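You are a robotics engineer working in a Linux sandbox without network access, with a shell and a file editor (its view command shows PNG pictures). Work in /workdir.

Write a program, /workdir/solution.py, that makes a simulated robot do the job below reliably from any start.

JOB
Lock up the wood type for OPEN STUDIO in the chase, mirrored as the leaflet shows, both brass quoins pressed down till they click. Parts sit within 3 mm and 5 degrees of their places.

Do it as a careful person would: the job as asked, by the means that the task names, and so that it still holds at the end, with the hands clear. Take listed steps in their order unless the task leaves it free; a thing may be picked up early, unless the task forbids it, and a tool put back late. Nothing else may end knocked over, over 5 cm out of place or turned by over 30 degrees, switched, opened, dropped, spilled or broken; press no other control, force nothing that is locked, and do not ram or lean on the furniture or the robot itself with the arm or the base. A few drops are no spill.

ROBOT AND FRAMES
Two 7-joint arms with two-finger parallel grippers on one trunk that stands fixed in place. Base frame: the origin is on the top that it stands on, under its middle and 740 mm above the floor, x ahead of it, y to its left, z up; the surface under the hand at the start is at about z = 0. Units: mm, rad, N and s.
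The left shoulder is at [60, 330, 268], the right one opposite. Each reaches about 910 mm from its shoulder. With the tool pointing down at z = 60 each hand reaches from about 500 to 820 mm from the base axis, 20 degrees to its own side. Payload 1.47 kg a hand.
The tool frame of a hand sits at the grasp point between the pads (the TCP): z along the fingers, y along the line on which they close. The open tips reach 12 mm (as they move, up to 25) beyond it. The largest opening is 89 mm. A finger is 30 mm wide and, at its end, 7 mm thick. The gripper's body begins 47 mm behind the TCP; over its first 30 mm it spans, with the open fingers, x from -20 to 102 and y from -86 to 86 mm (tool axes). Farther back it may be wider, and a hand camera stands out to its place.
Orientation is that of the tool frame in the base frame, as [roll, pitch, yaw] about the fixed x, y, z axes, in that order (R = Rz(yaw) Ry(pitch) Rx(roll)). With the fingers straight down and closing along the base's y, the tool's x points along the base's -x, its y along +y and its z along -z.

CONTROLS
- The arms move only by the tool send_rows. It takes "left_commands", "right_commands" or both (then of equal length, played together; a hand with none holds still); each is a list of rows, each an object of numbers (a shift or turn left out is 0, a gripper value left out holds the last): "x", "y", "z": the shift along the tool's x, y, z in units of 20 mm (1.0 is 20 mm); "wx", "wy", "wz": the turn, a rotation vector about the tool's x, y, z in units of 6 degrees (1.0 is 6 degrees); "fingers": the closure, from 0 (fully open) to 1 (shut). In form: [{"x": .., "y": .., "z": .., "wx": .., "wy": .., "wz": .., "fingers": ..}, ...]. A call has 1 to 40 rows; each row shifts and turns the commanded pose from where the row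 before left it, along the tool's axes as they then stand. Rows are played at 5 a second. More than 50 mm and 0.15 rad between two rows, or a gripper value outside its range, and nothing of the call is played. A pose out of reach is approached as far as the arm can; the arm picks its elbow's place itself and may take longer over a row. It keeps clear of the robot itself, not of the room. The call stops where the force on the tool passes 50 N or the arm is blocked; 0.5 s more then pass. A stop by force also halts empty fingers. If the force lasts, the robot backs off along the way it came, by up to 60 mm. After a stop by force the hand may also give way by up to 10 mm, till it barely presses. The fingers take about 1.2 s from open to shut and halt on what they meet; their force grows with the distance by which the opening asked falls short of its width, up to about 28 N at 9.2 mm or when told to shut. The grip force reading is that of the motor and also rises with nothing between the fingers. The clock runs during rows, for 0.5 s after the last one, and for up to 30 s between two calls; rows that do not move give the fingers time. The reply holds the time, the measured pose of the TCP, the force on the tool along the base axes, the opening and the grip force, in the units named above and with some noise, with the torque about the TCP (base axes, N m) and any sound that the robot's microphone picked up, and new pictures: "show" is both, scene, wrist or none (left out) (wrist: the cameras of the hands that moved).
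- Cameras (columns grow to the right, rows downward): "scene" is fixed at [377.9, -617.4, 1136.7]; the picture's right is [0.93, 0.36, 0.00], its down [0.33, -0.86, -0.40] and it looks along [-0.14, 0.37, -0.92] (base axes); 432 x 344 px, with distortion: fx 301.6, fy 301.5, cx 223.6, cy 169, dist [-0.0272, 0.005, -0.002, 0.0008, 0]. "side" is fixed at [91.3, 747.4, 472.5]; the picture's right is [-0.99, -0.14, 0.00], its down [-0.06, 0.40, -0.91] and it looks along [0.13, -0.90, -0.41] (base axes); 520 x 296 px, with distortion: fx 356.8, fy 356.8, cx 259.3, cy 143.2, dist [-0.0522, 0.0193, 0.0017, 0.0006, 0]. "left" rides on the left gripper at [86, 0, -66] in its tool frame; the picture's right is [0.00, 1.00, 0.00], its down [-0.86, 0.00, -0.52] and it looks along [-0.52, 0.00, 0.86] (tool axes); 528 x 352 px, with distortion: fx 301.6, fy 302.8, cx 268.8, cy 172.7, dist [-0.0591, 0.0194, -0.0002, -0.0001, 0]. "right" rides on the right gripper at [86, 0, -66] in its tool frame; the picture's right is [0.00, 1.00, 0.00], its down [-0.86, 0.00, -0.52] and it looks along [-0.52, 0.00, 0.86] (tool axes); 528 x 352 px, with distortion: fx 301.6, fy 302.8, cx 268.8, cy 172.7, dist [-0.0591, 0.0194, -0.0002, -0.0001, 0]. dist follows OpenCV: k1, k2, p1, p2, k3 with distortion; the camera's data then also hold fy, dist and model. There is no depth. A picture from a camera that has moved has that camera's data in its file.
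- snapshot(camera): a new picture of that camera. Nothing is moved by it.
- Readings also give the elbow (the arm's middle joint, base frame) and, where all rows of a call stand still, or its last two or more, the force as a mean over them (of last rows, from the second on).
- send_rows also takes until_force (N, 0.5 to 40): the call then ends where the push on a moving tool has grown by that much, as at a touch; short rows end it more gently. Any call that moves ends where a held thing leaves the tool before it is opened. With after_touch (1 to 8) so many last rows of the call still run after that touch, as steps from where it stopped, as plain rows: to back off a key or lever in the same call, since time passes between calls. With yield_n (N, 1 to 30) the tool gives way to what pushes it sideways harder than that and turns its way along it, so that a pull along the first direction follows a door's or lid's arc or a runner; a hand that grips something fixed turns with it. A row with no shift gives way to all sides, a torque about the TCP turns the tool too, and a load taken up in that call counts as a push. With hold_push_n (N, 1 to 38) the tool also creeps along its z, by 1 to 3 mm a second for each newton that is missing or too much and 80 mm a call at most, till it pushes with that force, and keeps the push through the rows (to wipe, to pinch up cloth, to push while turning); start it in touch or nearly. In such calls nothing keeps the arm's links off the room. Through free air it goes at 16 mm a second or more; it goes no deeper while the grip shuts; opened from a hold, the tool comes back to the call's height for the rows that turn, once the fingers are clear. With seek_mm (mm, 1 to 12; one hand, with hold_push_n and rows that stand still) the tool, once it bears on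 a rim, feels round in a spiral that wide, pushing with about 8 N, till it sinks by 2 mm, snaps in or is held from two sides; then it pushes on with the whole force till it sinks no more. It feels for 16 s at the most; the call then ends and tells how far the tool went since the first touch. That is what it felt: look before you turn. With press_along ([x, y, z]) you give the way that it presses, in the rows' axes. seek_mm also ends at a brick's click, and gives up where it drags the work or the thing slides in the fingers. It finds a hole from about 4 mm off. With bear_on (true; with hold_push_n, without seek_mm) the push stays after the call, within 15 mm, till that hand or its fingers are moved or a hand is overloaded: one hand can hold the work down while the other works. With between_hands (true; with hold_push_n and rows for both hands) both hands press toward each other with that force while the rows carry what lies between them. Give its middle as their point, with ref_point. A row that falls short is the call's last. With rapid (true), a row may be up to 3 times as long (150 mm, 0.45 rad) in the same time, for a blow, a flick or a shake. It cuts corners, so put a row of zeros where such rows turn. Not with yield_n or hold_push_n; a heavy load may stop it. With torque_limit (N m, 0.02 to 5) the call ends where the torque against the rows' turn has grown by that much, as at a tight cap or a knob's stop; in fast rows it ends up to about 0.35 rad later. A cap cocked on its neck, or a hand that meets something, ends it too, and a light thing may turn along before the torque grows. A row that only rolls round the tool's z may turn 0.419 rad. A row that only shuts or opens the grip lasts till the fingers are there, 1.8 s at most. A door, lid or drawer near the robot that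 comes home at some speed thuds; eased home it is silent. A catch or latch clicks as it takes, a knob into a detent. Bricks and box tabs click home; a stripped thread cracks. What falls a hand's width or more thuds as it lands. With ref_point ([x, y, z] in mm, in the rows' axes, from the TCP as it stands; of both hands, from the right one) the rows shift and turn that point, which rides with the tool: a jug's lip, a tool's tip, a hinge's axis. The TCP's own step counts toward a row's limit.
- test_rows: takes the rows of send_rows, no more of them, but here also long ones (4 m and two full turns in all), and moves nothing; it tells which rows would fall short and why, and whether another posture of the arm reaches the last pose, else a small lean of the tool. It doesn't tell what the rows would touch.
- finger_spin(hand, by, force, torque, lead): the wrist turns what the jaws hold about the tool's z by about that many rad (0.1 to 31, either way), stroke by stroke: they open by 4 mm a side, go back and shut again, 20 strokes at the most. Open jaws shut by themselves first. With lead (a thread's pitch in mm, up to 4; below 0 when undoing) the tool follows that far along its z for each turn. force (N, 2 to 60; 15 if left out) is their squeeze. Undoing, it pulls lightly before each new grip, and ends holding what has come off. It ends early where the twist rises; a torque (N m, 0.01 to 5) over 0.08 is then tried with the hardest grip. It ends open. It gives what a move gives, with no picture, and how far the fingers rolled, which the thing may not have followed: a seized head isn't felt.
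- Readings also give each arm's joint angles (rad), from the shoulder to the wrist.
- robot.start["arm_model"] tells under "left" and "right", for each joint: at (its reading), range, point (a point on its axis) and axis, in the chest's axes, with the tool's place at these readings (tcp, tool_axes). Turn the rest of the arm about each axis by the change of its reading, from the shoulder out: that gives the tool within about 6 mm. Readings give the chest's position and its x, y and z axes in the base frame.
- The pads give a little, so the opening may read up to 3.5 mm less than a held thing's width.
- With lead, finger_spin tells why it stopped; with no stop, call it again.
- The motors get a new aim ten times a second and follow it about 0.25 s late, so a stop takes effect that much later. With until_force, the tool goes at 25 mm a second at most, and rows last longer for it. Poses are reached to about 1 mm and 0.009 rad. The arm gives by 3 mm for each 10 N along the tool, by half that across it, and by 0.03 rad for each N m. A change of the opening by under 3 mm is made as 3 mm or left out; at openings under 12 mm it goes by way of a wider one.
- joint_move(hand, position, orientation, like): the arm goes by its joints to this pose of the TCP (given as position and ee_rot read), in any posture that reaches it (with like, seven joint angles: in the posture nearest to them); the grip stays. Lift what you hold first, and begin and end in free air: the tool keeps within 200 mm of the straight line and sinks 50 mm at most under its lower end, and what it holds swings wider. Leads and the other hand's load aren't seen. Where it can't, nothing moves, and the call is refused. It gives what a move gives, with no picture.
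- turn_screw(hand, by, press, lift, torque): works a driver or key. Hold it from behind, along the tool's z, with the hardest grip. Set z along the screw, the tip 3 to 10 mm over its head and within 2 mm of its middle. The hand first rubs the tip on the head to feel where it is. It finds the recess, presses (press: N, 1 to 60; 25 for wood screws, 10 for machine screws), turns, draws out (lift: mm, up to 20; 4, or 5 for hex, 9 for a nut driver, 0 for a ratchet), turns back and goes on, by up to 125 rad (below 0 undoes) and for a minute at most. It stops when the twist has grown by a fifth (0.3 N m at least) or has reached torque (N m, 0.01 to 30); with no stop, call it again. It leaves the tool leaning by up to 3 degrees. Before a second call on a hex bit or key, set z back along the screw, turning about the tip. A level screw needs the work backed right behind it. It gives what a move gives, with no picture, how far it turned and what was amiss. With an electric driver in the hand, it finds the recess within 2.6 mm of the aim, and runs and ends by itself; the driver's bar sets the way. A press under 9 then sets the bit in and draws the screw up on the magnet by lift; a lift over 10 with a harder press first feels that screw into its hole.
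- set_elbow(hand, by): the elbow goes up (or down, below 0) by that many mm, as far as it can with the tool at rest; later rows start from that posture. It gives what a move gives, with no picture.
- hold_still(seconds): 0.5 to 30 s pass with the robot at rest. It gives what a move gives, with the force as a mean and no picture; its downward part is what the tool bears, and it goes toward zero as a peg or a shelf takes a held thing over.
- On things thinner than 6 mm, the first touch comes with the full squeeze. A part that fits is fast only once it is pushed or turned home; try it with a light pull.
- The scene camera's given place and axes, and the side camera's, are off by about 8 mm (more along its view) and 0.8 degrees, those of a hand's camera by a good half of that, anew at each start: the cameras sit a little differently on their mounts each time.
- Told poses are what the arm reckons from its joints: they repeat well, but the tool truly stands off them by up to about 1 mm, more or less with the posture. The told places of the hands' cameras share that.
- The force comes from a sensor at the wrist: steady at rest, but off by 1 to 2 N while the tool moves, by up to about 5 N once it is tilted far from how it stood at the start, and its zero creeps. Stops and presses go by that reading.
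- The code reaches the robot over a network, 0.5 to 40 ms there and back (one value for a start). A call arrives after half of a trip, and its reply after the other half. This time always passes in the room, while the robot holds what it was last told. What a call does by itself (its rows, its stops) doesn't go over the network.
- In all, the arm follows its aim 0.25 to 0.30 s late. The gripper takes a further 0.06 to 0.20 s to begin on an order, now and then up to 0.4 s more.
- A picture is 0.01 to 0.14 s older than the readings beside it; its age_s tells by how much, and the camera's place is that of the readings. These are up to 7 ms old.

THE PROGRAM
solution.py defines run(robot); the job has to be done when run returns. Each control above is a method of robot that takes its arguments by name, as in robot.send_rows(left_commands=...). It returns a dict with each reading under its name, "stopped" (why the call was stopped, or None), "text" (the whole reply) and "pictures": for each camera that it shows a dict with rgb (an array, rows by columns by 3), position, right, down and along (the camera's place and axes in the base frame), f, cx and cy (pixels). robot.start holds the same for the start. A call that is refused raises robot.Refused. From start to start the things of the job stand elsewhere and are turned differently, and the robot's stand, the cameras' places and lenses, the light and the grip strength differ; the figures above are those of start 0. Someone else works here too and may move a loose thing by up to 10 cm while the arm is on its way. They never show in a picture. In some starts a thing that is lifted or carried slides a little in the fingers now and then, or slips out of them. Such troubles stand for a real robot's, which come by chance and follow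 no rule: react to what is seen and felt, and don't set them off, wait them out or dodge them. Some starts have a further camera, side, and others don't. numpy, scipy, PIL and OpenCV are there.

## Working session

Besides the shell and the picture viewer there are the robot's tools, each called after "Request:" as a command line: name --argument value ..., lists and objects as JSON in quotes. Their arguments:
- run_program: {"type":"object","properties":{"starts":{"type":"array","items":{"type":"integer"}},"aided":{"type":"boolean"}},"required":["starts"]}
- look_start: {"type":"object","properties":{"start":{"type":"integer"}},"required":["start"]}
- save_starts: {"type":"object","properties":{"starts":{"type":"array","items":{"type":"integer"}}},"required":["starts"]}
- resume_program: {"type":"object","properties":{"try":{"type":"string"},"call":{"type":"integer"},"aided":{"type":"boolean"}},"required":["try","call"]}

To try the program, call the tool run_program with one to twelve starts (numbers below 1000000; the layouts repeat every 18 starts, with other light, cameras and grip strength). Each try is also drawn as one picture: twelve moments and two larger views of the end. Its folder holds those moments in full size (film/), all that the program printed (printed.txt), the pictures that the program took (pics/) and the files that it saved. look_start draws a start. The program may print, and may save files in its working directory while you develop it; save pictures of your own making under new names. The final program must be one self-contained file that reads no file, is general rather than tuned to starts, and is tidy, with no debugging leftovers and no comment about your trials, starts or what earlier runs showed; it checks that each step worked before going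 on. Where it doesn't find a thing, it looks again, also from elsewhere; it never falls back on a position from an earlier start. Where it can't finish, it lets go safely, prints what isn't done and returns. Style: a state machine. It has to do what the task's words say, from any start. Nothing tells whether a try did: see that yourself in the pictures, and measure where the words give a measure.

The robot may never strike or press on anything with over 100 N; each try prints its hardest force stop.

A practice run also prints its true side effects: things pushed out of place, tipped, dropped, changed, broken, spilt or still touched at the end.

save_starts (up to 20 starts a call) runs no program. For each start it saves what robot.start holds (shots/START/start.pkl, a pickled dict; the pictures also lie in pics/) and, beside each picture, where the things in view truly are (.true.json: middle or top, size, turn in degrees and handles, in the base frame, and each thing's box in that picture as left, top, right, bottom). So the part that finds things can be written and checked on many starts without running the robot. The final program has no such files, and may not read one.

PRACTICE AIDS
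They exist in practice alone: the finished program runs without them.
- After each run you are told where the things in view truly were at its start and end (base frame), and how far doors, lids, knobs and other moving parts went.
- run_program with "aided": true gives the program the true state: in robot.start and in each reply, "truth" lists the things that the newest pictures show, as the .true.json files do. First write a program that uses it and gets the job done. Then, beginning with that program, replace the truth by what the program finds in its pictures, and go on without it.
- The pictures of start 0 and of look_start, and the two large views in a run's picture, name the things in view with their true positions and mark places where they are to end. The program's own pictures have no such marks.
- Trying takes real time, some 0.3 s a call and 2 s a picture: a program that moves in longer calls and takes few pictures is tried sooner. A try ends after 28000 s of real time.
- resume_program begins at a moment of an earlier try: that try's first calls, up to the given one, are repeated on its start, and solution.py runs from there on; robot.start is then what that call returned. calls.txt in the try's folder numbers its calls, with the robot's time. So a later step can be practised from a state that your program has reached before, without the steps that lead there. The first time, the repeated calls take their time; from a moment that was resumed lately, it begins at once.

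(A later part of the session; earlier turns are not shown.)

```bash
cd /workdir && cat src/e_arm.py src/f_bench.py
```

```text
# ------------------------------------------------------------------------------------ the arms

OPEN = 88.8
FINGER_HALF_WIDTH, PLATE, RIB = 15.0, 6.7, 13.3
DOWN = turn(Y, 180)
CAMERA = shift(86.5, 0, -66.5) @ turn(Z, 90) @ turn(X, -31.13)
ROW_SHIFT, ROW_TURN, ROWS_PER_CALL = 45.0, 0.14, 40
UPPER_ARM, FOREARM = np.array([52.5, 293.0]), np.array([-77.5, 342.6])
WRIST_BACK, WRIST_ASIDE, ARM_RADIUS = 247.0, 76.0, 55.0


class Trouble(Exception):
    """A step did not go as planned."""


def tip_reach(opening):
    """How far the fingertips stand beyond the TCP."""
    return np.sqrt(55 ** 2 - (opening / 2 - 9) ** 2) - 30.04


def finger_boxes(opening):
    tip, boxes = tip_reach(opening), []
    for side in (1, -1):
        inner = side * opening / 2
        boxes += [Box.between((-FINGER_HALF_WIDTH, inner, tip - 42), (FINGER_HALF_WIDTH, inner + side * PLATE, tip)),
                  Box.between((-9, inner, tip - 44), (9, inner + side * RIB, tip - 8))]
    return boxes


def palm_boxes(opening):
    links = [Box.between((-18, side * opening / 2, -90), (18, side * (opening / 2 + 42), tip_reach(opening) - 44))
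             for side in (1, -1)]
    return links + [Box.between((-20, -55, -77), (20, 55, -47)), Box.between((-38, -55, -160), (38, 55, -77)),
                    Box.between((20, -25, -95), (102, 25, -47))]


@lru_cache(maxsize=None)
def hand_points(opening, fine):
    return np.concatenate([box.surface(4 if fine else 15) for box in finger_boxes(opening)] +
                          [box.surface(12 if fine else 30) for box in palm_boxes(opening)])


def pointing(yaw, lean=0.0):
    """The tool pointing down; at yaw 0 its camera is toward the robot, and a lean above 0 raises the camera."""
    return turn(Z, yaw) @ DOWN @ turn(Y, lean)


def solve_arm(shoulder, poses):
    """The elbow-up posture for each tool pose.

    Returns the joint angles (as of a right arm), points along the arm, and the margin to what it can't do.
    """
    poses = np.reshape(poses, (-1, 4, 4))
    along, closing = poses[:, :3, 2], poses[:, :3, 1]
    hub = poses[:, :3, 3] - WRIST_BACK * along - shoulder
    upper, fore = np.linalg.norm(UPPER_ARM), np.linalg.norm(FOREARM)
    aside = unit(hub * (1, 1, 0))
    for _ in range(14):
        wrist = hub - WRIST_ASIDE * aside
        out, span = unit(wrist * (1, 1, 0)), np.linalg.norm(wrist, axis=1)
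        radius = (wrist * out).sum(1)
        slope = np.arctan2(radius, wrist[:, 2])
        rise = slope - np.arccos(np.clip((upper ** 2 + span ** 2 - fore ** 2) / (2 * upper * span), -1, 1))
        fall = slope + np.arccos(np.clip((fore ** 2 + span ** 2 - upper ** 2) / (2 * fore * span), -1, 1))
        pitch = fall - np.arctan2(*FOREARM)
        axis = np.sin(pitch)[:, None] * out + np.cos(pitch)[:, None] * Z
        hinge = unit(np.cross(axis, along))
        unsettled = np.linalg.norm(np.cross(hinge, -along) - aside, axis=1)
        aside = unit(0.4 * aside + np.cross(hinge, -along))
    across, second = np.cross(Z, out), rise - np.arctan2(*UPPER_ARM)
    joints = np.degrees(np.stack([
        np.arctan2(out[:, 1], out[:, 0]), second, 0 * second, pitch - second,
        np.arctan2(-(hinge * np.cross(across, axis)).sum(1), (hinge * across).sum(1)),
        np.arccos(np.clip((axis * along).sum(1), -1, 1)),
        np.arctan2(-(closing * aside).sum(1), -(closing * hinge).sum(1))], 1))
    margin = np.min([(632 - span) / 3, (radius - 100) / 2, 150 - np.abs(joints[:, 0]), 177 - joints[:, 3],
                     110 - np.abs(joints[:, 4]), joints[:, 5] - 22, 160 - joints[:, 5], 163 - np.abs(joints[:, 6]),
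                     60 - 2000 * unsettled], 0)
    elbow = upper * (np.sin(rise)[:, None] * out + np.cos(rise)[:, None] * Z)
    points = [hub + 70 * along, hub, wrist] + [wrist + share * (elbow - wrist) for share in (0.2, 0.4, 0.6, 0.8, 1)]
    return joints, shoulder + np.stack(points, 1), margin


def yaw_and_lean(pose):
    """Splits a tool's orientation into a yaw and the rotation vector of its lean, which turns with that yaw."""
    upright = Rotation.from_matrix((pose @ DOWN)[:3, :3])
    yaw = 2 * np.degrees(np.arctan2(*upright.as_quat()[2:]))
    return yaw, (Rotation.from_euler('z', -yaw, degrees=True) * upright).as_rotvec()


def line(start, goal, step):
    """Poses along the straight way, no more than `step` apart."""
    count = int(np.ceil(max(distance(start, goal) / step, np.radians(angle_between(start, goal)) / ROW_TURN, 1e-3)))
    return [blend(start, goal, (k + 1) / count) for k in range(count)]


def rows_along(start, path):
    rows = []
    for before, pose in zip([start, *path], path):
        step = np.r_[(inverse(before) @ pose)[:3, 3] / 20, np.degrees(rotation_between(before, pose)) / 6]
        rows.append(dict(zip(('x', 'y', 'z', 'wx', 'wy', 'wz'), map(float, step))))
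    return rows


class Hand:
    """One arm with its gripper and camera."""

    def __init__(self, robot, name):
        self.robot, self.name = robot, name
        self.side = 1 if name == 'left' else -1
        self.shoulder = np.add(robot.start['chest position'], robot.start['arm_model'][name]['point'][1])
        self.mount = CAMERA
        self.offset = np.zeros(3)   # from the told TCP to the true one, as the chase shows it
        self.load = None            # the part held, with its pose in the tool's frame
        self.parked = False
        self.read(robot.start)
        self.aim = self.told

    def read(self, reply):
        self.reply = reply
        self.told = frame(Rotation.from_euler('xyz', reply[f'{self.name}_ee_rot']).as_matrix(),
                          reply[f'{self.name}_position'])
        self.width = float(np.clip(reply[f'{self.name}_width'], 0, OPEN))
        self.joints = np.degrees(reply[f'{self.name}_joint angles']) * np.resize([-self.side, 1], 7)

    @property
    def pose(self):
        return moved(self.told, self.offset)

    @property
    def target(self):
        """The commanded pose, from which the next row starts."""
        return moved(self.aim, self.offset)

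    def margin(self, poses):
        return solve_arm(self.shoulder, poses)[2]

    def wind(self, poses):
        """How far the last joint stands turned at each pose."""
        return solve_arm(self.shoulder, poses)[0][:, 6]

    def sweep(self, start, vias, goal, wind=None):
        """Poses, a row apart, from start to goal by way of some points, with the wrist turning within its range."""
        stops = np.array([start[:3, 3], *vias, goal[:3, 3]])
        lengths = np.r_[0, np.cumsum(np.linalg.norm(np.diff(stops, axis=0), axis=1) + 1e-3)]
        share = np.linspace(0, 1, 301)
        points = np.stack([np.interp(share * lengths[-1], lengths, column) for column in stops.T], 1)
        bearing = np.unwrap(heading(points - self.shoulder), period=360)
        winds = self.wind([start, goal])
        ends = []
        for pose, at, wound in zip((start, goal), bearing[[0, -1]], (winds[0] if wind is None else wind, winds[1])):
            yaw, lean = yaw_and_lean(pose)
            ends.append(np.r_[180 - wound + wrap(yaw - at - 180 + wound), lean])
        mixed = ends[0] + share[:, None] * (ends[1] - ends[0])
        turns = Rotation.from_euler('z', (bearing + mixed[:, 0])[:, None], degrees=True) * Rotation.from_rotvec(mixed[:, 1:])
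        effort = np.r_[0, np.cumsum(np.maximum((turns[:-1].inv() * turns[1:]).magnitude() / ROW_TURN,
                                               np.linalg.norm(np.diff(points, axis=0), axis=1) / ROW_SHIFT) + 1e-9)]
        count = int(np.ceil(effort[-1] * 1.06))
        chosen = np.abs(effort - effort[-1] * np.arange(1, count + 1)[:, None] / count).argmin(1)
        return [frame(rotation, point) @ DOWN for rotation, point in zip(turns[chosen].as_matrix(), points[chosen])]

    def would_reach(self, path):
        """Asks the robot whether it can follow the path."""
        every = int(np.ceil(len(path) / ROWS_PER_CALL))
        rows = rows_along(self.target, path[::-1][::every][::-1])
        return 'fall short' not in self.robot.test_rows(**{f'{self.name}_commands': rows})['text']

    def follow(self, path, opening=None, **options):
        """Plays a path, one pose a row, and tells whether it got to the end."""
        self.parked = False
        for first in range(0, len(path), ROWS_PER_CALL):
            piece = path[first:first + ROWS_PER_CALL]
            rows = rows_along(self.target, piece)
            if opening is not None:
                rows[0]['fingers'] = float(np.clip(1 - opening / OPEN, 0, 1))
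            if first + ROWS_PER_CALL < len(path):
                settings = {name: value for name, value in options.items() if name != 'show'}
            else:
                settings = options
            self.read(self.robot.send_rows(**{f'{self.name}_commands': rows}, **settings))
            planned = moved(piece[-1], -self.offset)
            if self.reply['stopped'] or distance(planned, self.told) > 12 or angle_between(planned, self.told) > 4 \
                    or any('out of reach' in name for name in self.reply):
                self.aim = self.told
                return False
            self.aim = blend(planned, self.told, min(1.0, 0.25 + distance(planned, self.aim) / 200))
        return True

    def move(self, goal, step=ROW_SHIFT, **options):
        if not self.follow(line(self.target, goal, step), **options):
            raise Trouble(f'the {self.name} hand stopped on its way: {self.reply["stopped"] or "out of reach"}')

    def feel(self, goal, force, slow=4.0, step=0.5):
        """Moves straight toward the goal, creeping over the last stretch, and tells whether it met something."""
        start = self.target
        brake = blend(start, goal, max(0.0, 1 - slow / max(distance(start, goal), 1e-3)))
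        return not self.follow(line(start, brake, 5) + line(brake, goal, step), until_force=force)

    def grip(self, opening):
        self.follow([self.target], opening)

    def picture(self):
        """A new picture from the hand's camera, with the fingers marked as in the way."""
        if self.name not in (self.reply.get('pictures') or {}) or self.reply is self.robot.start:
            self.follow([self.target], show='wrist')
        view = self.view_of(self.reply['pictures'][self.name])
        self.reply = dict(self.reply, pictures={})
        return view

    def view_of(self, picture):
        opening = self.width + (2 if self.load else 0)
        boxes = finger_boxes(opening) + palm_boxes(opening)[:2]
        return View(picture, self.pose @ self.mount, [box.placed(self.pose) for box in boxes])

    def straighten(self):
        """Brings the elbow back over the arm if it has swung aside or the wrist has flipped."""
        if max(abs(self.joints[2]), abs(self.joints[4])) > 25:
            like = np.radians(solve_arm(self.shoulder, self.told)[0][0] * np.resize([-self.side, 1], 7))
            try:
                self.read(self.robot.joint_move(
                    hand=self.name, position=self.told[:3, 3].tolist(), like=like.tolist(),
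                    orientation=Rotation.from_matrix(self.told[:3, :3]).as_euler('xyz').tolist()))
                self.aim = self.told
            except self.robot.Refused:
                print(f'the {self.name} arm keeps its posture')

# ------------------------------------------------------------------------------------ what lies where

ROWS = (('star', 'O', 'P', 'E', 'N', 'star'), ('S', 'T', 'U', 'D', 'I', 'O'))
SURE, LIKELY, UNLIKE = 0.8, 0.7, 0.5    # scores of a match


@dataclass(eq=False)
class Slot:
    """A place in the forme. Its part goes home `toward` what it bears on and `along` that into the corner."""
    kind: Kind
    pose: np.ndarray
    toward: np.ndarray
    along: np.ndarray
    part: Part = None
    locked: bool = False
    pushes: int = 0
    tries: int = 0

    @property
    def is_quoin(self):
        return self.kind.stuff == 'brass'


def forme():
    """The leaflet's steps in their order; each row reads from right to left."""
    slots, y = [], 0.0
    for names, spacer in zip(ROWS, (REGLET, LONG_BAR)):
        x = 0.0
        for name in names:
            width = BLOCKS[name].size[0]
            slots.append(Slot(BLOCKS[name], shift(x - width / 2, y - BLOCK_LENGTH / 2, BLOCK_HEIGHT / 2), Y, X))
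            x -= width
        thickness, _, height = spacer.size
        slots.append(Slot(spacer, shift(x / 2, y - BLOCK_LENGTH - thickness / 2, height / 2) @ turn(Z, 90), Y, X))
        y -= BLOCK_LENGTH + thickness
    thickness, length, height = SHORT_BAR.size
    slots.append(Slot(SHORT_BAR, shift(x - thickness / 2, -length / 2, height / 2), X, Y))
    height = LONG_QUOIN.size[2]
    slots.append(Slot(LONG_QUOIN, shift(x / 2, (y - DEPTH) / 2, height / 2) @ turn(Z, 90), Y, X))
    slots.append(Slot(SHORT_QUOIN, shift((x - thickness - WIDTH) / 2, -length / 2, height / 2), X, Y))
    return slots


class Bench:
    """All that is known about the table and the things on it."""

    def __init__(self, hands):
        self.chase = self.leaflet = None
        self.slots = forme()
        self.loose = []
        self.leads = []         # places where something showed that could not be made out
        self.fallen = set()     # kinds that may lie any way up
        self.stands = [Column((0, 0), 72, 1200)]
        for hand in hands:
            self.stands += [Column(hand.shoulder, 64, 25), Column(hand.shoulder, 50, 320)]
        low, high = TABLE.bounds()
        self.cells = np.stack(np.meshgrid(np.arange(low[0] + 20, high[0], 30), np.arange(low[1] + 20, high[1], 30), [10]),
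                              -1).reshape(-1, 3)
        self.seen = np.zeros(len(self.cells), bool)
        self.curiosity = np.ones(len(self.cells))

    def place_of(self, slot):
        return self.chase @ slot.pose

    def outward(self, way):
        """A direction in the chase as the base frame has it."""
        return self.chase[:3, :3] @ way

    def error(self, slot):
        """The offset (chase axes) and the turn by which a slot's part stands off its place."""
        place = self.place_of(slot)
        pose = slot.kind.nearest_alike(slot.part.pose, place)
        return (pose - place)[:3, 3] @ self.chase[:3, :3], angle_between(pose, place)

    def parts(self):
        return self.loose + [slot.part for slot in self.slots if slot.part]

    def tall_things(self):
        stand = Box.between((-8, -SHEET_WIDTH / 2 - 8, -300), (SHEET_LENGTH + 8, SHEET_WIDTH / 2 + 8, 6), SHEET_PLANE)
        return self.stands + ([] if self.leaflet is None else [stand.placed(self.leaflet)])

    def ironwork(self):
        return [] if self.chase is None else [box.placed(self.chase) for box in WALLS + LUGS + [STONE]]

    def screens(self, without=None):
        """What may hide a part from a camera."""
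        sheet = [] if self.leaflet is None else [SHEET.placed(self.leaflet)]
        posts = [Box(stand.pose, stand.half * (0.8, 0.8, 1)) for stand in self.stands]
        iron = [Box(box.pose, box.half - 0.3) for box in self.ironwork()]
        return sheet + posts + iron + [part.body for part in self.parts() if part is not without]

    def obstacles(self, without=None):
        ground = Box(TABLE.pose, TABLE.half + (900, 900, 0))
        return [ground] + self.tall_things() + self.ironwork() + [p.box for p in self.parts() if p is not without]

    def align(self, hand, view, extra=()):
        """Corrects the hand's own idea of where it is by the chase in its picture."""
        screens = [box.placed(self.chase) for box in WALLS + LUGS] + [part.body for part in self.parts()] + list(extra)
        spread = np.array([1.0, 1.0, 1e-3, 1e-5, 1e-5, 1e-5])
        pose, support, count = fit_pose([view], CHASE_EDGES, self.chase, spread, (3, 2, 1.5, 1), screens)
        if support > 0.5 and count > 50 and view.grain(apply(pose, CHASE_MIDDLE)) < 1.0:
            change = (self.chase - pose)[:3, 3]
            hand.offset = hand.offset + change
            view.pose = moved(view.pose, change)
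            view.screens = [box.placed(shift(*change)) for box in view.screens]

    def track(self, view, part, closely):
        """Follows a known part into a new picture. Returns None where too little of it is in sight."""
        screens = self.screens(without=part)
        top = part.kind.core[apply(part.pose, part.kind.core)[:, 2] > part.middle[2] + 2]
        if view.shows(apply(part.pose, top), screens).mean() < 0.6 or view.grain(part.middle) > 1.9:
            return None
        reach = max(2.0, (1.5 + 2 * part.grain) / view.grain(part.middle))
        fits = [match([view], part.kind, part.pose, FLAT, (reach, 0.6 * reach, 1.5, 1), screens)]
        if closely and fits[0].score < SURE:
            for dx, dy in itertools.product((-4, 0, 4), repeat=2):
                fits.append(match([view], part.kind, shift(dx, dy) @ part.pose, FLAT, (reach, reach, 2, 1.5, 1), screens))
        return max(fits, key=lambda fit: fit.score)

    def observe(self, view, focus=None):
        """Brings the loose parts up to date from a picture. The part in focus is made out anew."""
        for part in list(self.loose):
            fit = self.track(view, part, part is focus)
            if fit is None:
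                continue
            if fit.score > UNLIKE and (part is focus or fit.grain < 0.8 * part.grain):
                width, length, height = fit.kind.extent(turn(Z, -yaw_of(fit.pose)) @ fit.pose)
                footprint = shift(*fit.middle - Z * height / 2) @ turn(Z, yaw_of(fit.pose))
                rivals = identify(view, footprint, width, length, self.fallen, self.screens(without=part))
                fit = max([fit] + rivals, key=lambda option: option.score)
            if fit.score < (LIKELY if part is focus else UNLIKE):
                self.lose(part)
            elif part is focus or fit.score > LIKELY and (fit.grain < part.grain or distance(fit.pose, part.pose) > 4):
                vars(part).update(vars(fit))
        self.discover(view, 0.0)
        self.leads = [lead for lead in self.leads if all(part.box.gap(lead) > 8 for part in self.parts())]
        corners = self.cells[:, None] + 35 * np.array([X, Y, -X, -Y])
        clear = view.shows(self.cells, self.screens()[:6]) & view.shows(corners).all(1)
        self.seen |= clear & (view.grain(self.cells) < 1.6)

    def discover(self, view, ground):
        """Adds the parts on a level that nothing known accounts for."""
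        screens = self.screens()
        blocking = screens[:len(screens) - len(self.parts())]
        for footprint, width, length, whole in footprints(view, ground, view.covered(screens, 3), blocking):
            if view.grain(footprint[:3, 3]) > 1.9 or width < 6 or length > 260:
                continue
            options = identify(view, footprint, width, length, self.fallen, screens)
            if options and options[0].score > (LIKELY if whole else SURE):
                self.loose.append(options[0])
            elif all(np.linalg.norm(lead - footprint[:3, 3]) > 40 for lead in self.leads):
                self.leads.append(footprint[:3, 3] + 8 * Z)

    def lose(self, part):
        """Forgets where a part is and wants its surroundings looked at again."""
        self.loose = [other for other in self.loose if other is not part]
        for slot in self.slots:
            if slot.part is part:
                slot.part, slot.locked = None, False
        near = np.linalg.norm((self.cells - part.middle)[:, :2], axis=1) < 150
        self.seen &= ~near
        self.curiosity[near] = 8

    def check_forme(self, view, focus=None):
        """Brings the parts in the chase up to date from a picture."""
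        for slot in self.slots:
            fit = slot.part and self.track(view, slot.part, True)
            if fit and fit.grain < 1.0:
                if fit.score > (UNLIKE if slot is focus else LIKELY):
                    vars(slot.part).update(vars(fit))
                elif slot is focus:
                    self.fallen.add(slot.kind)
                    self.lose(slot.part)

    def free_spots(self, kind, without=None):
        """Middles of the patches of table that were seen empty."""
        things = [thing for thing in self.obstacles(without)[1:]]
        room = np.min([thing.gap(self.cells) for thing in things] +
                      [np.linalg.norm(self.cells - lead, axis=1) - 40 for lead in self.leads], 0)
        inland = -Box(TABLE.pose, TABLE.half + 500 * Z).gap(self.cells)
        return self.cells[self.seen & (np.minimum(room, inland - 60) > kind.size[1] / 2 + 30)] * (1, 1, 0)


def yaw_of(pose):
    """The heading of the first of a part's axes that lies level."""
    return heading(pose[:3, int(abs(pose[2, 0]) > 0.7)])


def levelled(pose):
    """The way a part lies, squared to the base axes."""
    rotation = (turn(Z, -yaw_of(pose)) @ pose)[:3, :3]
    options = Rotation.create_group('O').as_matrix()
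    return frame(options[np.argmax((options * rotation).sum((1, 2)))])
```

```bash
cd /workdir && cat src/g_plans.py
```

```text
# ------------------------------------------------------------------------------------ planning

TRAVEL_FLOOR = 46.0     # nothing on the table or in the chase is higher
LOOK_HEIGHT = 100.0
RELEASE = 6.0           # the jaws let go by opening this much wider than the part
HANDOVER_OFFSET = 44.0


@dataclass
class Grasp:
    """The tool's pose in the frame of a part, and what the part is taken for."""
    hand: Hand
    pose: np.ndarray
    width: float
    rest: np.ndarray = None     # the way it is to be set aside on the table
    to_hand_over: bool = False
    opening: float = OPEN


def cheapest(costs, options, judge, patience=60):
    """The option for which its cost plus what `judge` adds is least; `judge` gives None for one that won't do."""
    best, least = None, np.inf
    for index in np.argsort(costs)[:patience]:
        if costs[index] >= least:
            break
        extra = judge(options[index])
        if extra is not None and costs[index] + extra < least:
            best, least = options[index], costs[index] + extra
    return best


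def strain(margin):
    """The cost of working near the limits of an arm."""
    return np.where(margin < 0, np.inf, 0.4 * np.maximum(14 - margin, 0))


def tool_at(tips, closing, along, width):
    """The tool's pose with its fingertips at a point, shut on something that wide."""
    return frame(np.array([np.cross(closing, along), closing, along]).T, tips - tip_reach(width - 2) * along)


def grasps_for_slot(slot):
    """Tool poses, in the part's frame, with which it can go into its slot."""
    kind, toward, along = slot.kind, slot.toward @ slot.pose[:3, :3], slot.along @ slot.pose[:3, :3]
    width, height = abs(toward @ kind.size), kind.size[2]
    if kind.glyph:
        depth, offsets = height - 8, [min(0.0, kind.size[0] / 2 - FINGER_HALF_WIDTH - 2)]
    elif slot.is_quoin:
        depth, offsets = 8, [0]
    else:
        depth, offsets = (11 if kind is REGLET else 7), [12, -12, 0, 30, -30]
    return [(tool_at((height / 2 - depth) * Z + offset * along, side * toward, -Z, width), width, abs(offset) / 30)
            for offset in offsets for side in (1, -1)]


def grasps_for_table(kind, lie, rest):
    """Tool poses, in the part's frame, that take it from one way of lying and can leave it in another."""
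    up, new_up, found = lie[2, :3], rest[2, :3], []
    for axis, width in zip(np.eye(3), kind.size):
        if width > 70 or abs(axis @ up) + abs(axis @ new_up) > 0.5 or (kind.glyph and axis[2]):
            continue
        for closing in axis, -axis:
            aside = np.cross(closing, -up)
            height, span = abs(up @ kind.size), abs(aside @ kind.size)
            if up @ new_up > 0.5:
                offsets = (0, 25, -25, 50, -50) if span > 70 else (0, 10, -10)
                for lean, offset, depth in itertools.product(np.radians((0, 12, -12, 24, -22)), offsets, (15, 7)):
                    tips = max(height - depth, 3 + FINGER_HALF_WIDTH * abs(np.sin(lean))) - height / 2
                    pose = tool_at(tips * up + offset * aside, closing, np.sin(lean) * aside - np.cos(lean) * up, width)
                    found.append((pose, width, 8 * abs(lean) + abs(offset) / span * 10 + (depth < 10) * 4))
            elif aside @ new_up > 0.5:
                for lean in np.radians((30, 25, 20)):
                    tips = (2 + FINGER_HALF_WIDTH * np.sin(lean) - height / 2) * up
                    tips = tips + (2 + FINGER_HALF_WIDTH * np.cos(lean) - span / 2) * new_up
                    pose = tool_at(tips, closing, -np.cos(lean) * up - np.sin(lean) * new_up, width)
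                    found.append((pose, width, 3 - 4 * lean))
    return found


def handover_grasp(up, end):
    """The tool's pose in the reglet's frame, coming down on one of its ends with the camera outward."""
    closing = np.cross(-up, end * Y)
    width, height = abs(closing @ REGLET.size), abs(up @ REGLET.size)
    return tool_at(HANDOVER_OFFSET * end * Y + max(3 - height / 2, -2) * up, closing, -up, width), width


def over(point, height, yaw, lean=0.0):
    """The tool's pose from which its camera has the point in the clear part of its picture."""
    return shift(*point) @ pointing(yaw, lean) @ shift(0.4 * (height + 66) - 86, 0, -height)


class Planner:
    """Chooses poses and ways that the arms can take without touching anything."""

    def __init__(self, bench, hands):
        self.bench, self.hands = bench, hands
        self.barred = []    # (hand, pose) that turned out not to work

    def other(self, hand):
        return self.hands[hand is self.hands[0]]

    def body_of(self, hand, pose, opening):
        arm = solve_arm(hand.shoulder, pose)[1][0]
        return [box.placed(pose) for box in finger_boxes(opening) + palm_boxes(opening)] + \
               [Box(shift(*point), np.full(3, 0.8 * ARM_RADIUS)) for point in arm]

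    def room(self, hand, poses, opening, without=None, fine=True, extra=()):
        """The least gap between the hand or its arm and anything else, over the poses."""
        poses = np.reshape(poses, (-1, 4, 4))
        things = self.bench.obstacles(without) + list(extra)
        gap = clearance(apply(poses, hand_points(round(opening), fine)), things)
        foreign = [thing for thing in things if np.linalg.norm((thing.pose[:3, 3] - hand.shoulder)[:2]) > 1]
        return min(gap, clearance(solve_arm(hand.shoulder, poses)[1], foreign, 25 + ARM_RADIUS) - ARM_RADIUS)

    def allowed(self, hand, pose):
        return not any(hand is who and distance(pose, there) < 12 and angle_between(pose, there) < 8
                       for who, there in self.barred)

    def effort(self, hand, poses):
        """About the seconds that it takes the hand to get to each pose, and the strain of standing there."""
        poses = np.reshape(poses, (-1, 4, 4))
        joints, _, margin = solve_arm(hand.shoulder, poses)
        way = np.linalg.norm(poses[:, :3, 3] - hand.pose[:3, 3], axis=1)
        winding = np.abs(joints[:, 6] - hand.joints[6])
        return np.maximum(way / 200, winding / 45) + strain(margin) + 2 * (not self.other(hand).parked)

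    def route(self, hand, goal):
        """A path through free air to the goal, or None."""
        start, other = hand.target, self.other(hand)
        extra = self.body_of(other, other.pose, other.width) + [Box.between((-900, -1500, 0), (1500, 1500, TRAVEL_FLOOR))]
        cargo = np.zeros((1, 3)) if hand.load is None else hand.load.box.surface(15)

        def room(poses):
            poses = np.array(poses)
            return min(self.room(hand, poses, OPEN if hand.load is None else hand.width, None, False, extra),
                       clearance(apply(poses, cargo), self.bench.obstacles() + extra))

        least_room = min(14, room([start]), room([goal])) - 3
        least_margin = min(4, *hand.margin([start, goal])) - 4
        a, b = start[:3, 3] - hand.shoulder, goal[:3, 3] - hand.shoulder
        share = np.array([0.12, 0.3, 0.5, 0.7, 0.88])
        bulge, straight = np.sin(np.pi * share) ** 0.5, a + share[:, None] * (b - a)
        bearings = heading(a) + share * (heading(b) - heading(a))
        radii = np.interp(share, (0, 1), (np.hypot(*a[:2]), np.hypot(*b[:2])))
        ways = [straight] + [np.array([direction(angle) for angle in bearings]) * (radii + wider * bulge)[:, None] +
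                             straight * Z for wider in (0, 60, -80, 140, -170, -260)]
        ways = [way + higher * bulge[:, None] * Z for way in ways for higher in (0, 30, 80, 160, 270)]
        ways.sort(key=lambda way: np.linalg.norm(np.diff([a, *way, b], axis=0), axis=1).sum() + way[:, 2].max())
        for way in ways:
            path = hand.sweep(start, way + hand.shoulder, goal, hand.joints[6])
            if hand.margin(path).min() >= least_margin and room(path) >= least_room:
                return path
        return None

    def viewpoint(self, point, heights, hands=None, unlike=()):
        """A hand and a pose from which to look at a point, in another direction than the poses given."""
        options = [(hand, over(point, height, yaw, lean), rank + abs(lean) / 8) for hand in hands or self.hands
                   for rank, height in enumerate(heights) for yaw in range(0, 360, 20) for lean in (0, 18, -15)]
        costs = np.concatenate([self.effort(hand, [pose for who, pose, _ in options if who is hand])
                                for hand in hands or self.hands]) + [cost for _, _, cost in options]
        costs += [sum(max(0, 100 - angle_between(pose, known)) / 3 for known in unlike) for _, pose, _ in options]
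        best = cheapest(costs, options, lambda option: self.free_air(*option[:2]))
        return best and best[:2]

    def free_air(self, hand, pose):
        return 0 if self.allowed(hand, pose) and self.room(hand, pose, OPEN, fine=False) > 15 else None

    def survey_view(self):
        """The hand and the pose that show the most of the table not yet seen, and the cells that it should show."""
        bench = self.bench
        off = np.linalg.norm(bench.cells - apply(bench.chase, CHASE_MIDDLE), axis=1)
        free = np.min([thing.gap(bench.cells) for thing in bench.tall_things() + bench.ironwork()], 0) > 15
        worth = bench.curiosity * ~bench.seen * free * (1.1 - ramp(off, 400, 650))
        poses = np.array([over(cell, 250, yaw) for cell in bench.cells[::7] for yaw in range(0, 360, 45)])
        local = apply(np.array([inverse(pose @ CAMERA) for pose in poses]), bench.cells)
        across, down = local[..., 0] / np.maximum(local[..., 2], 1), local[..., 1] / np.maximum(local[..., 2], 1)
        shown = (np.abs(across) < 0.68) & (down > -0.44) & (down < 0.14) & (np.linalg.norm(local, axis=2) < 470)
        gain = shown @ worth
        options = [(hand, pose, cells) for hand in self.hands for pose, cells in zip(poses, shown)]
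        costs = np.concatenate([(self.effort(hand, poses) + 10) / np.maximum(gain, 1e-9) for hand in self.hands])
        return cheapest(np.where(costs < 60, costs, np.inf), options, lambda option: self.free_air(*option[:2]), 200)

    def judge_grasp(self, grasp, part):
        """Sets how wide the jaws open, and gives the cost of the little room that there is, or None."""
        tool = part.pose @ grasp.pose
        hover = moved(tool, LOOK_HEIGHT * Z)
        if not self.allowed(grasp.hand, tool) or grasp.hand.margin(hover)[0] < -2 \
                or self.room(grasp.hand, hover, OPEN, part, False) < 5:
            return None
        above, best = [moved(tool, height * Z) for height in (8, 25, 55)], None
        if min(self.room(grasp.hand, tool, grasp.width + extra, part) for extra in (-2, 4)) < 1.0:
            return None
        for extra in (16, 11, 7):
            room = self.room(grasp.hand, above + [moved(tool, 3 * Z)], grasp.width + extra, part)
            cost = (16 - extra) / 4 + 2 * max(0, 4 - room)
            if room > 1.5 and (best is None or cost < best):
                best, grasp.opening = cost, grasp.width + extra
        return best

    def grasp(self, slot, part):
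        """How to take a part on its way to the slot: straight in, by way of the other hand, or by way of the table."""
        kind, lie = part.kind, levelled(part.pose)
        stages = []
        if kind.upright(part.pose):
            place = self.bench.place_of(slot)
            stages.append([(Grasp(hand, same @ pose, width), cost + float(strain(hand.margin(place @ pose))[0]) +
                            abs(np.diff(hand.wind([part.pose @ same @ pose, place @ pose]))[0]) / 45)
                           for same in kind.alike if (part.pose @ same)[2, 2] > 0.8
                           for pose, width, cost in grasps_for_slot(slot) for hand in self.hands])
        elif kind is REGLET:
            stages.append([(Grasp(hand, *handover_grasp(lie[2, :3], end), to_hand_over=True), 0)
                           for end in (1, -1) for hand in self.hands])
        else:
            rests = [lie @ turn(axis, angle) for axis in (Y, X) for angle in (90, -90)]
            rests = [rest for rest in rests if kind.upright(rest)] or rests[:2]
            stages.append([(Grasp(hand, pose, width, rest), cost) for rest in rests
                           for pose, width, cost in grasps_for_table(kind, lie, rest) for hand in self.hands])
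        stages.append([(Grasp(hand, pose, width, lie), cost)
                       for pose, width, cost in grasps_for_table(kind, lie, lie) for hand in self.hands])

        def judge(grasp):
            cost = self.judge_grasp(grasp, part)
            if cost is None or grasp.rest is None:
                return cost
            held = Part(kind, inverse(grasp.pose))
            return None if self.spot(grasp.hand, held, [grasp.rest], part.pose @ grasp.pose, part) is None else cost

        for stage in filter(None, stages):
            options = [grasp for grasp, _ in stage]
            costs = np.array([cost + self.effort(grasp.hand, part.pose @ grasp.pose)[0] +
                              np.linalg.norm(part.middle - grasp.hand.shoulder) / 100 for grasp, cost in stage])
            best = cheapest(costs, options, judge, 120)
            if best:
                return best
        return None

    def spot(self, hand, load, rests, start, without=None):
        """The pose on a free patch of table at which to leave a held part."""
        spots = self.bench.free_spots(load.kind, without)
        radius = np.linalg.norm((spots - hand.shoulder)[:, :2], axis=1)
        way = np.linalg.norm(spots - start[:3, 3], axis=1) / 100 + \
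            np.linalg.norm(spots - apply(self.bench.chase, CHASE_MIDDLE), axis=1) / 200
        way[(radius < 250) | (radius > 620)] = np.inf
        nearest = [index for index in np.argsort(way)[:80] if np.isfinite(way[index])]
        if not nearest:
            return None
        lies = [shift(z=load.kind.extent(rest)[2] / 2) @ turn(Z, yaw) @ rest for rest in rests for yaw in range(0, 360, 20)]
        options = np.array([moved(lie, spots[index]) for index in nearest for lie in lies])
        tools = options @ inverse(load.pose)
        joints, _, margin = solve_arm(hand.shoulder, tools)
        margin = np.minimum(margin, hand.margin(shift(z=70) @ tools))
        costs = np.repeat(way[nearest], len(lies)) + 1.5 * strain(margin) + \
            np.abs(joints[:, 6] - hand.wind(start)[0]) / 60 + np.abs(joints[:, 4]) / 30
        width = load.kind.extent(load.pose)[1]

        def judge(pose):
            tool = pose @ inverse(load.pose)
            if not self.allowed(hand, tool) or self.room(hand, tool, width + 14, without) < 0.3:
                return None
            ground, *things = self.bench.obstacles(without)
            room = clearance(apply(tool, hand_points(round(width + 14), True)), things)
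            return None if room < 8 else (25 - room) / 10

        return cheapest(costs, options, judge, 150)

    def set_down(self, hand, slot):
        """The pose at which to let the held part go: as near its slot as the fingers allow."""
        load, bench = hand.load, self.bench
        opening, shape = load.kind.extent(load.pose)[1] + RELEASE, load.box.surface(4)
        if slot.kind.stuff == 'dark':
            gaps, lifts, asides = (2.5, 3.5), np.arange(9, 20), (2, 3.5)
        else:
            gaps, lifts, asides = np.arange(12, 24), (0.8, 2.5, 4.5), (2, 3.5, 5.5, 8)
        options = [(same, gap, lift, aside) for same in load.kind.alike
                   for gap, lift, aside in itertools.product(gaps, lifts, asides)
                   if (same @ inverse(load.pose))[2, 2] < -0.9]

        def pose_of(option, slid=0.0):
            same, gap, lift, aside = option
            return moved(bench.place_of(slot) @ same, bench.outward(lift * Z - gap * slot.toward - (aside - slid) * slot.along))

        def judge(option):
            tool = pose_of(option) @ inverse(load.pose)
            beside = clearance(apply(moved(tool, 3 * Z), shape), bench.obstacles())
            if beside < 1.2 or not self.allowed(hand, tool):
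                return None
            room = self.room(hand, [tool, moved(tool, 5 * Z), moved(tool, 10 * Z)], opening)
            return None if room < 0.3 else 3 * max(0, 1.8 - room) + 3 * max(0, 1.8 - beside)

        tools = [pose_of(option) @ inverse(load.pose) for option in options]
        if not tools:
            return None
        costs = self.effort(hand, tools) + [0.1 * gap + 0.5 * lift + 0.3 * aside for _, gap, lift, aside in options]
        best = cheapest(costs, options, judge, 200)
        return best and pose_of(best)

    def rake(self, hands, part, way, travel):
        """The hand and its pose behind a part from which one finger pushes it that way, the other raised clear."""
        corners, across = part.box.corners() - part.middle, np.cross(way, Z)
        half, back = (corners @ across).max(), (corners @ way).min()
        bottom, top = part.body.bounds()[0][2], part.body.bounds()[1][2]
        limit = half + FINGER_HALF_WIDTH - min(2 * half - 2, 22) if half < 30 else 0
        options, costs = [], []
        for hand, side, roll, offset, height in itertools.product(
                hands, (1, -1), (19, 12), {0, limit, -limit}, np.arange(bottom + 4.5, top - 2.5, 1.5)):
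            ahead = turn(across, roll)[:3, :3] @ way
            down = turn(across, roll)[:3, :3] @ -Z
            tip = part.middle * (1, 1, 0) + (back - 2.5) * way + offset * across + height * Z
            options.append((hand, tool_at(tip + OPEN / 2 * ahead, side * ahead, down, OPEN + 2)))
            costs.append((height - bottom) / 6 + abs(offset) / 10)
        costs = np.array(costs) + np.concatenate([self.effort(hand, [pose for who, pose in options if who is hand])
                                                  for hand in hands])

        def judge(option):
            hand, tool = option
            poses = [moved(tool, step) for step in (10 * Z, 4 * Z, 0 * Z, travel / 2 * way, travel * way)]
            room = self.room(hand, poses, OPEN, part)
            if room < 0.3 or not self.allowed(hand, tool) or self.room(hand, tool, OPEN) < 0.3:
                return None
            return 4 * max(0, 2 - room)

        return cheapest(costs, options, judge, 200)

    def meeting(self, giver, slot):
        """The reglet's pose in the air at which the other hand can take it by its narrow way, and that hand's grasp."""
        taker, load = self.other(giver), giver.load
        tool_in_part = inverse(load.pose)
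        end, up = np.sign(tool_in_part[1, 3]), -np.sign(tool_in_part[0, 2]) * X
        poses, grasps = [], []
        for new_up in Z, -Z:
            grasp = Grasp(taker, *handover_grasp(new_up, -end))
            high = unit(up + new_up)
            lie = frame(np.array([np.cross(Y, high), Y, high]))
            for x, y, z, yaw in itertools.product(range(230, 520, 45), range(-270, 271, 45), (85, 110), range(0, 360, 20)):
                poses.append(shift(x, y, z) @ turn(Z, yaw) @ lie)
                grasps.append(grasp)
        poses = np.array(poses)
        gives, takes = poses @ tool_in_part, poses @ np.array([grasp.pose for grasp in grasps])
        middles = poses[:, :3, 3] * (1, 1, 0)
        beneath = np.min([thing.gap(middles + 10 * Z) for thing in self.bench.obstacles()[1:]], 0)
        costs = self.effort(giver, gives) + strain(giver.margin(gives)) + 2 * strain(taker.margin(takes)) + \
            poses[:, 2, 3] / 40 + 4 * (1 - ramp(beneath, 0, 80)) + \
            5 * (1 - ramp(STONE.placed(self.bench.chase).gap(middles + 10 * Z), -40, 70))
        costs[giver.side * gives[:, 1, 2] > -0.4] = np.inf

        def judge(index):
            give, take, width = gives[index], takes[index], grasps[index].width
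            ready = take @ shift(z=-60)
            if not self.allowed(giver, give) or taker.margin(ready)[0] < 0:
                return None
            room = min(self.room(giver, give, 50, fine=False),
                       self.room(taker, [take, ready], width + 30, None, False, self.body_of(giver, give, 50)))
            return None if room < 8 else (25 - room) / 5

        index = cheapest(costs, range(len(costs)), judge, 300)
        return None if index is None else (poses[index], grasps[index])
```

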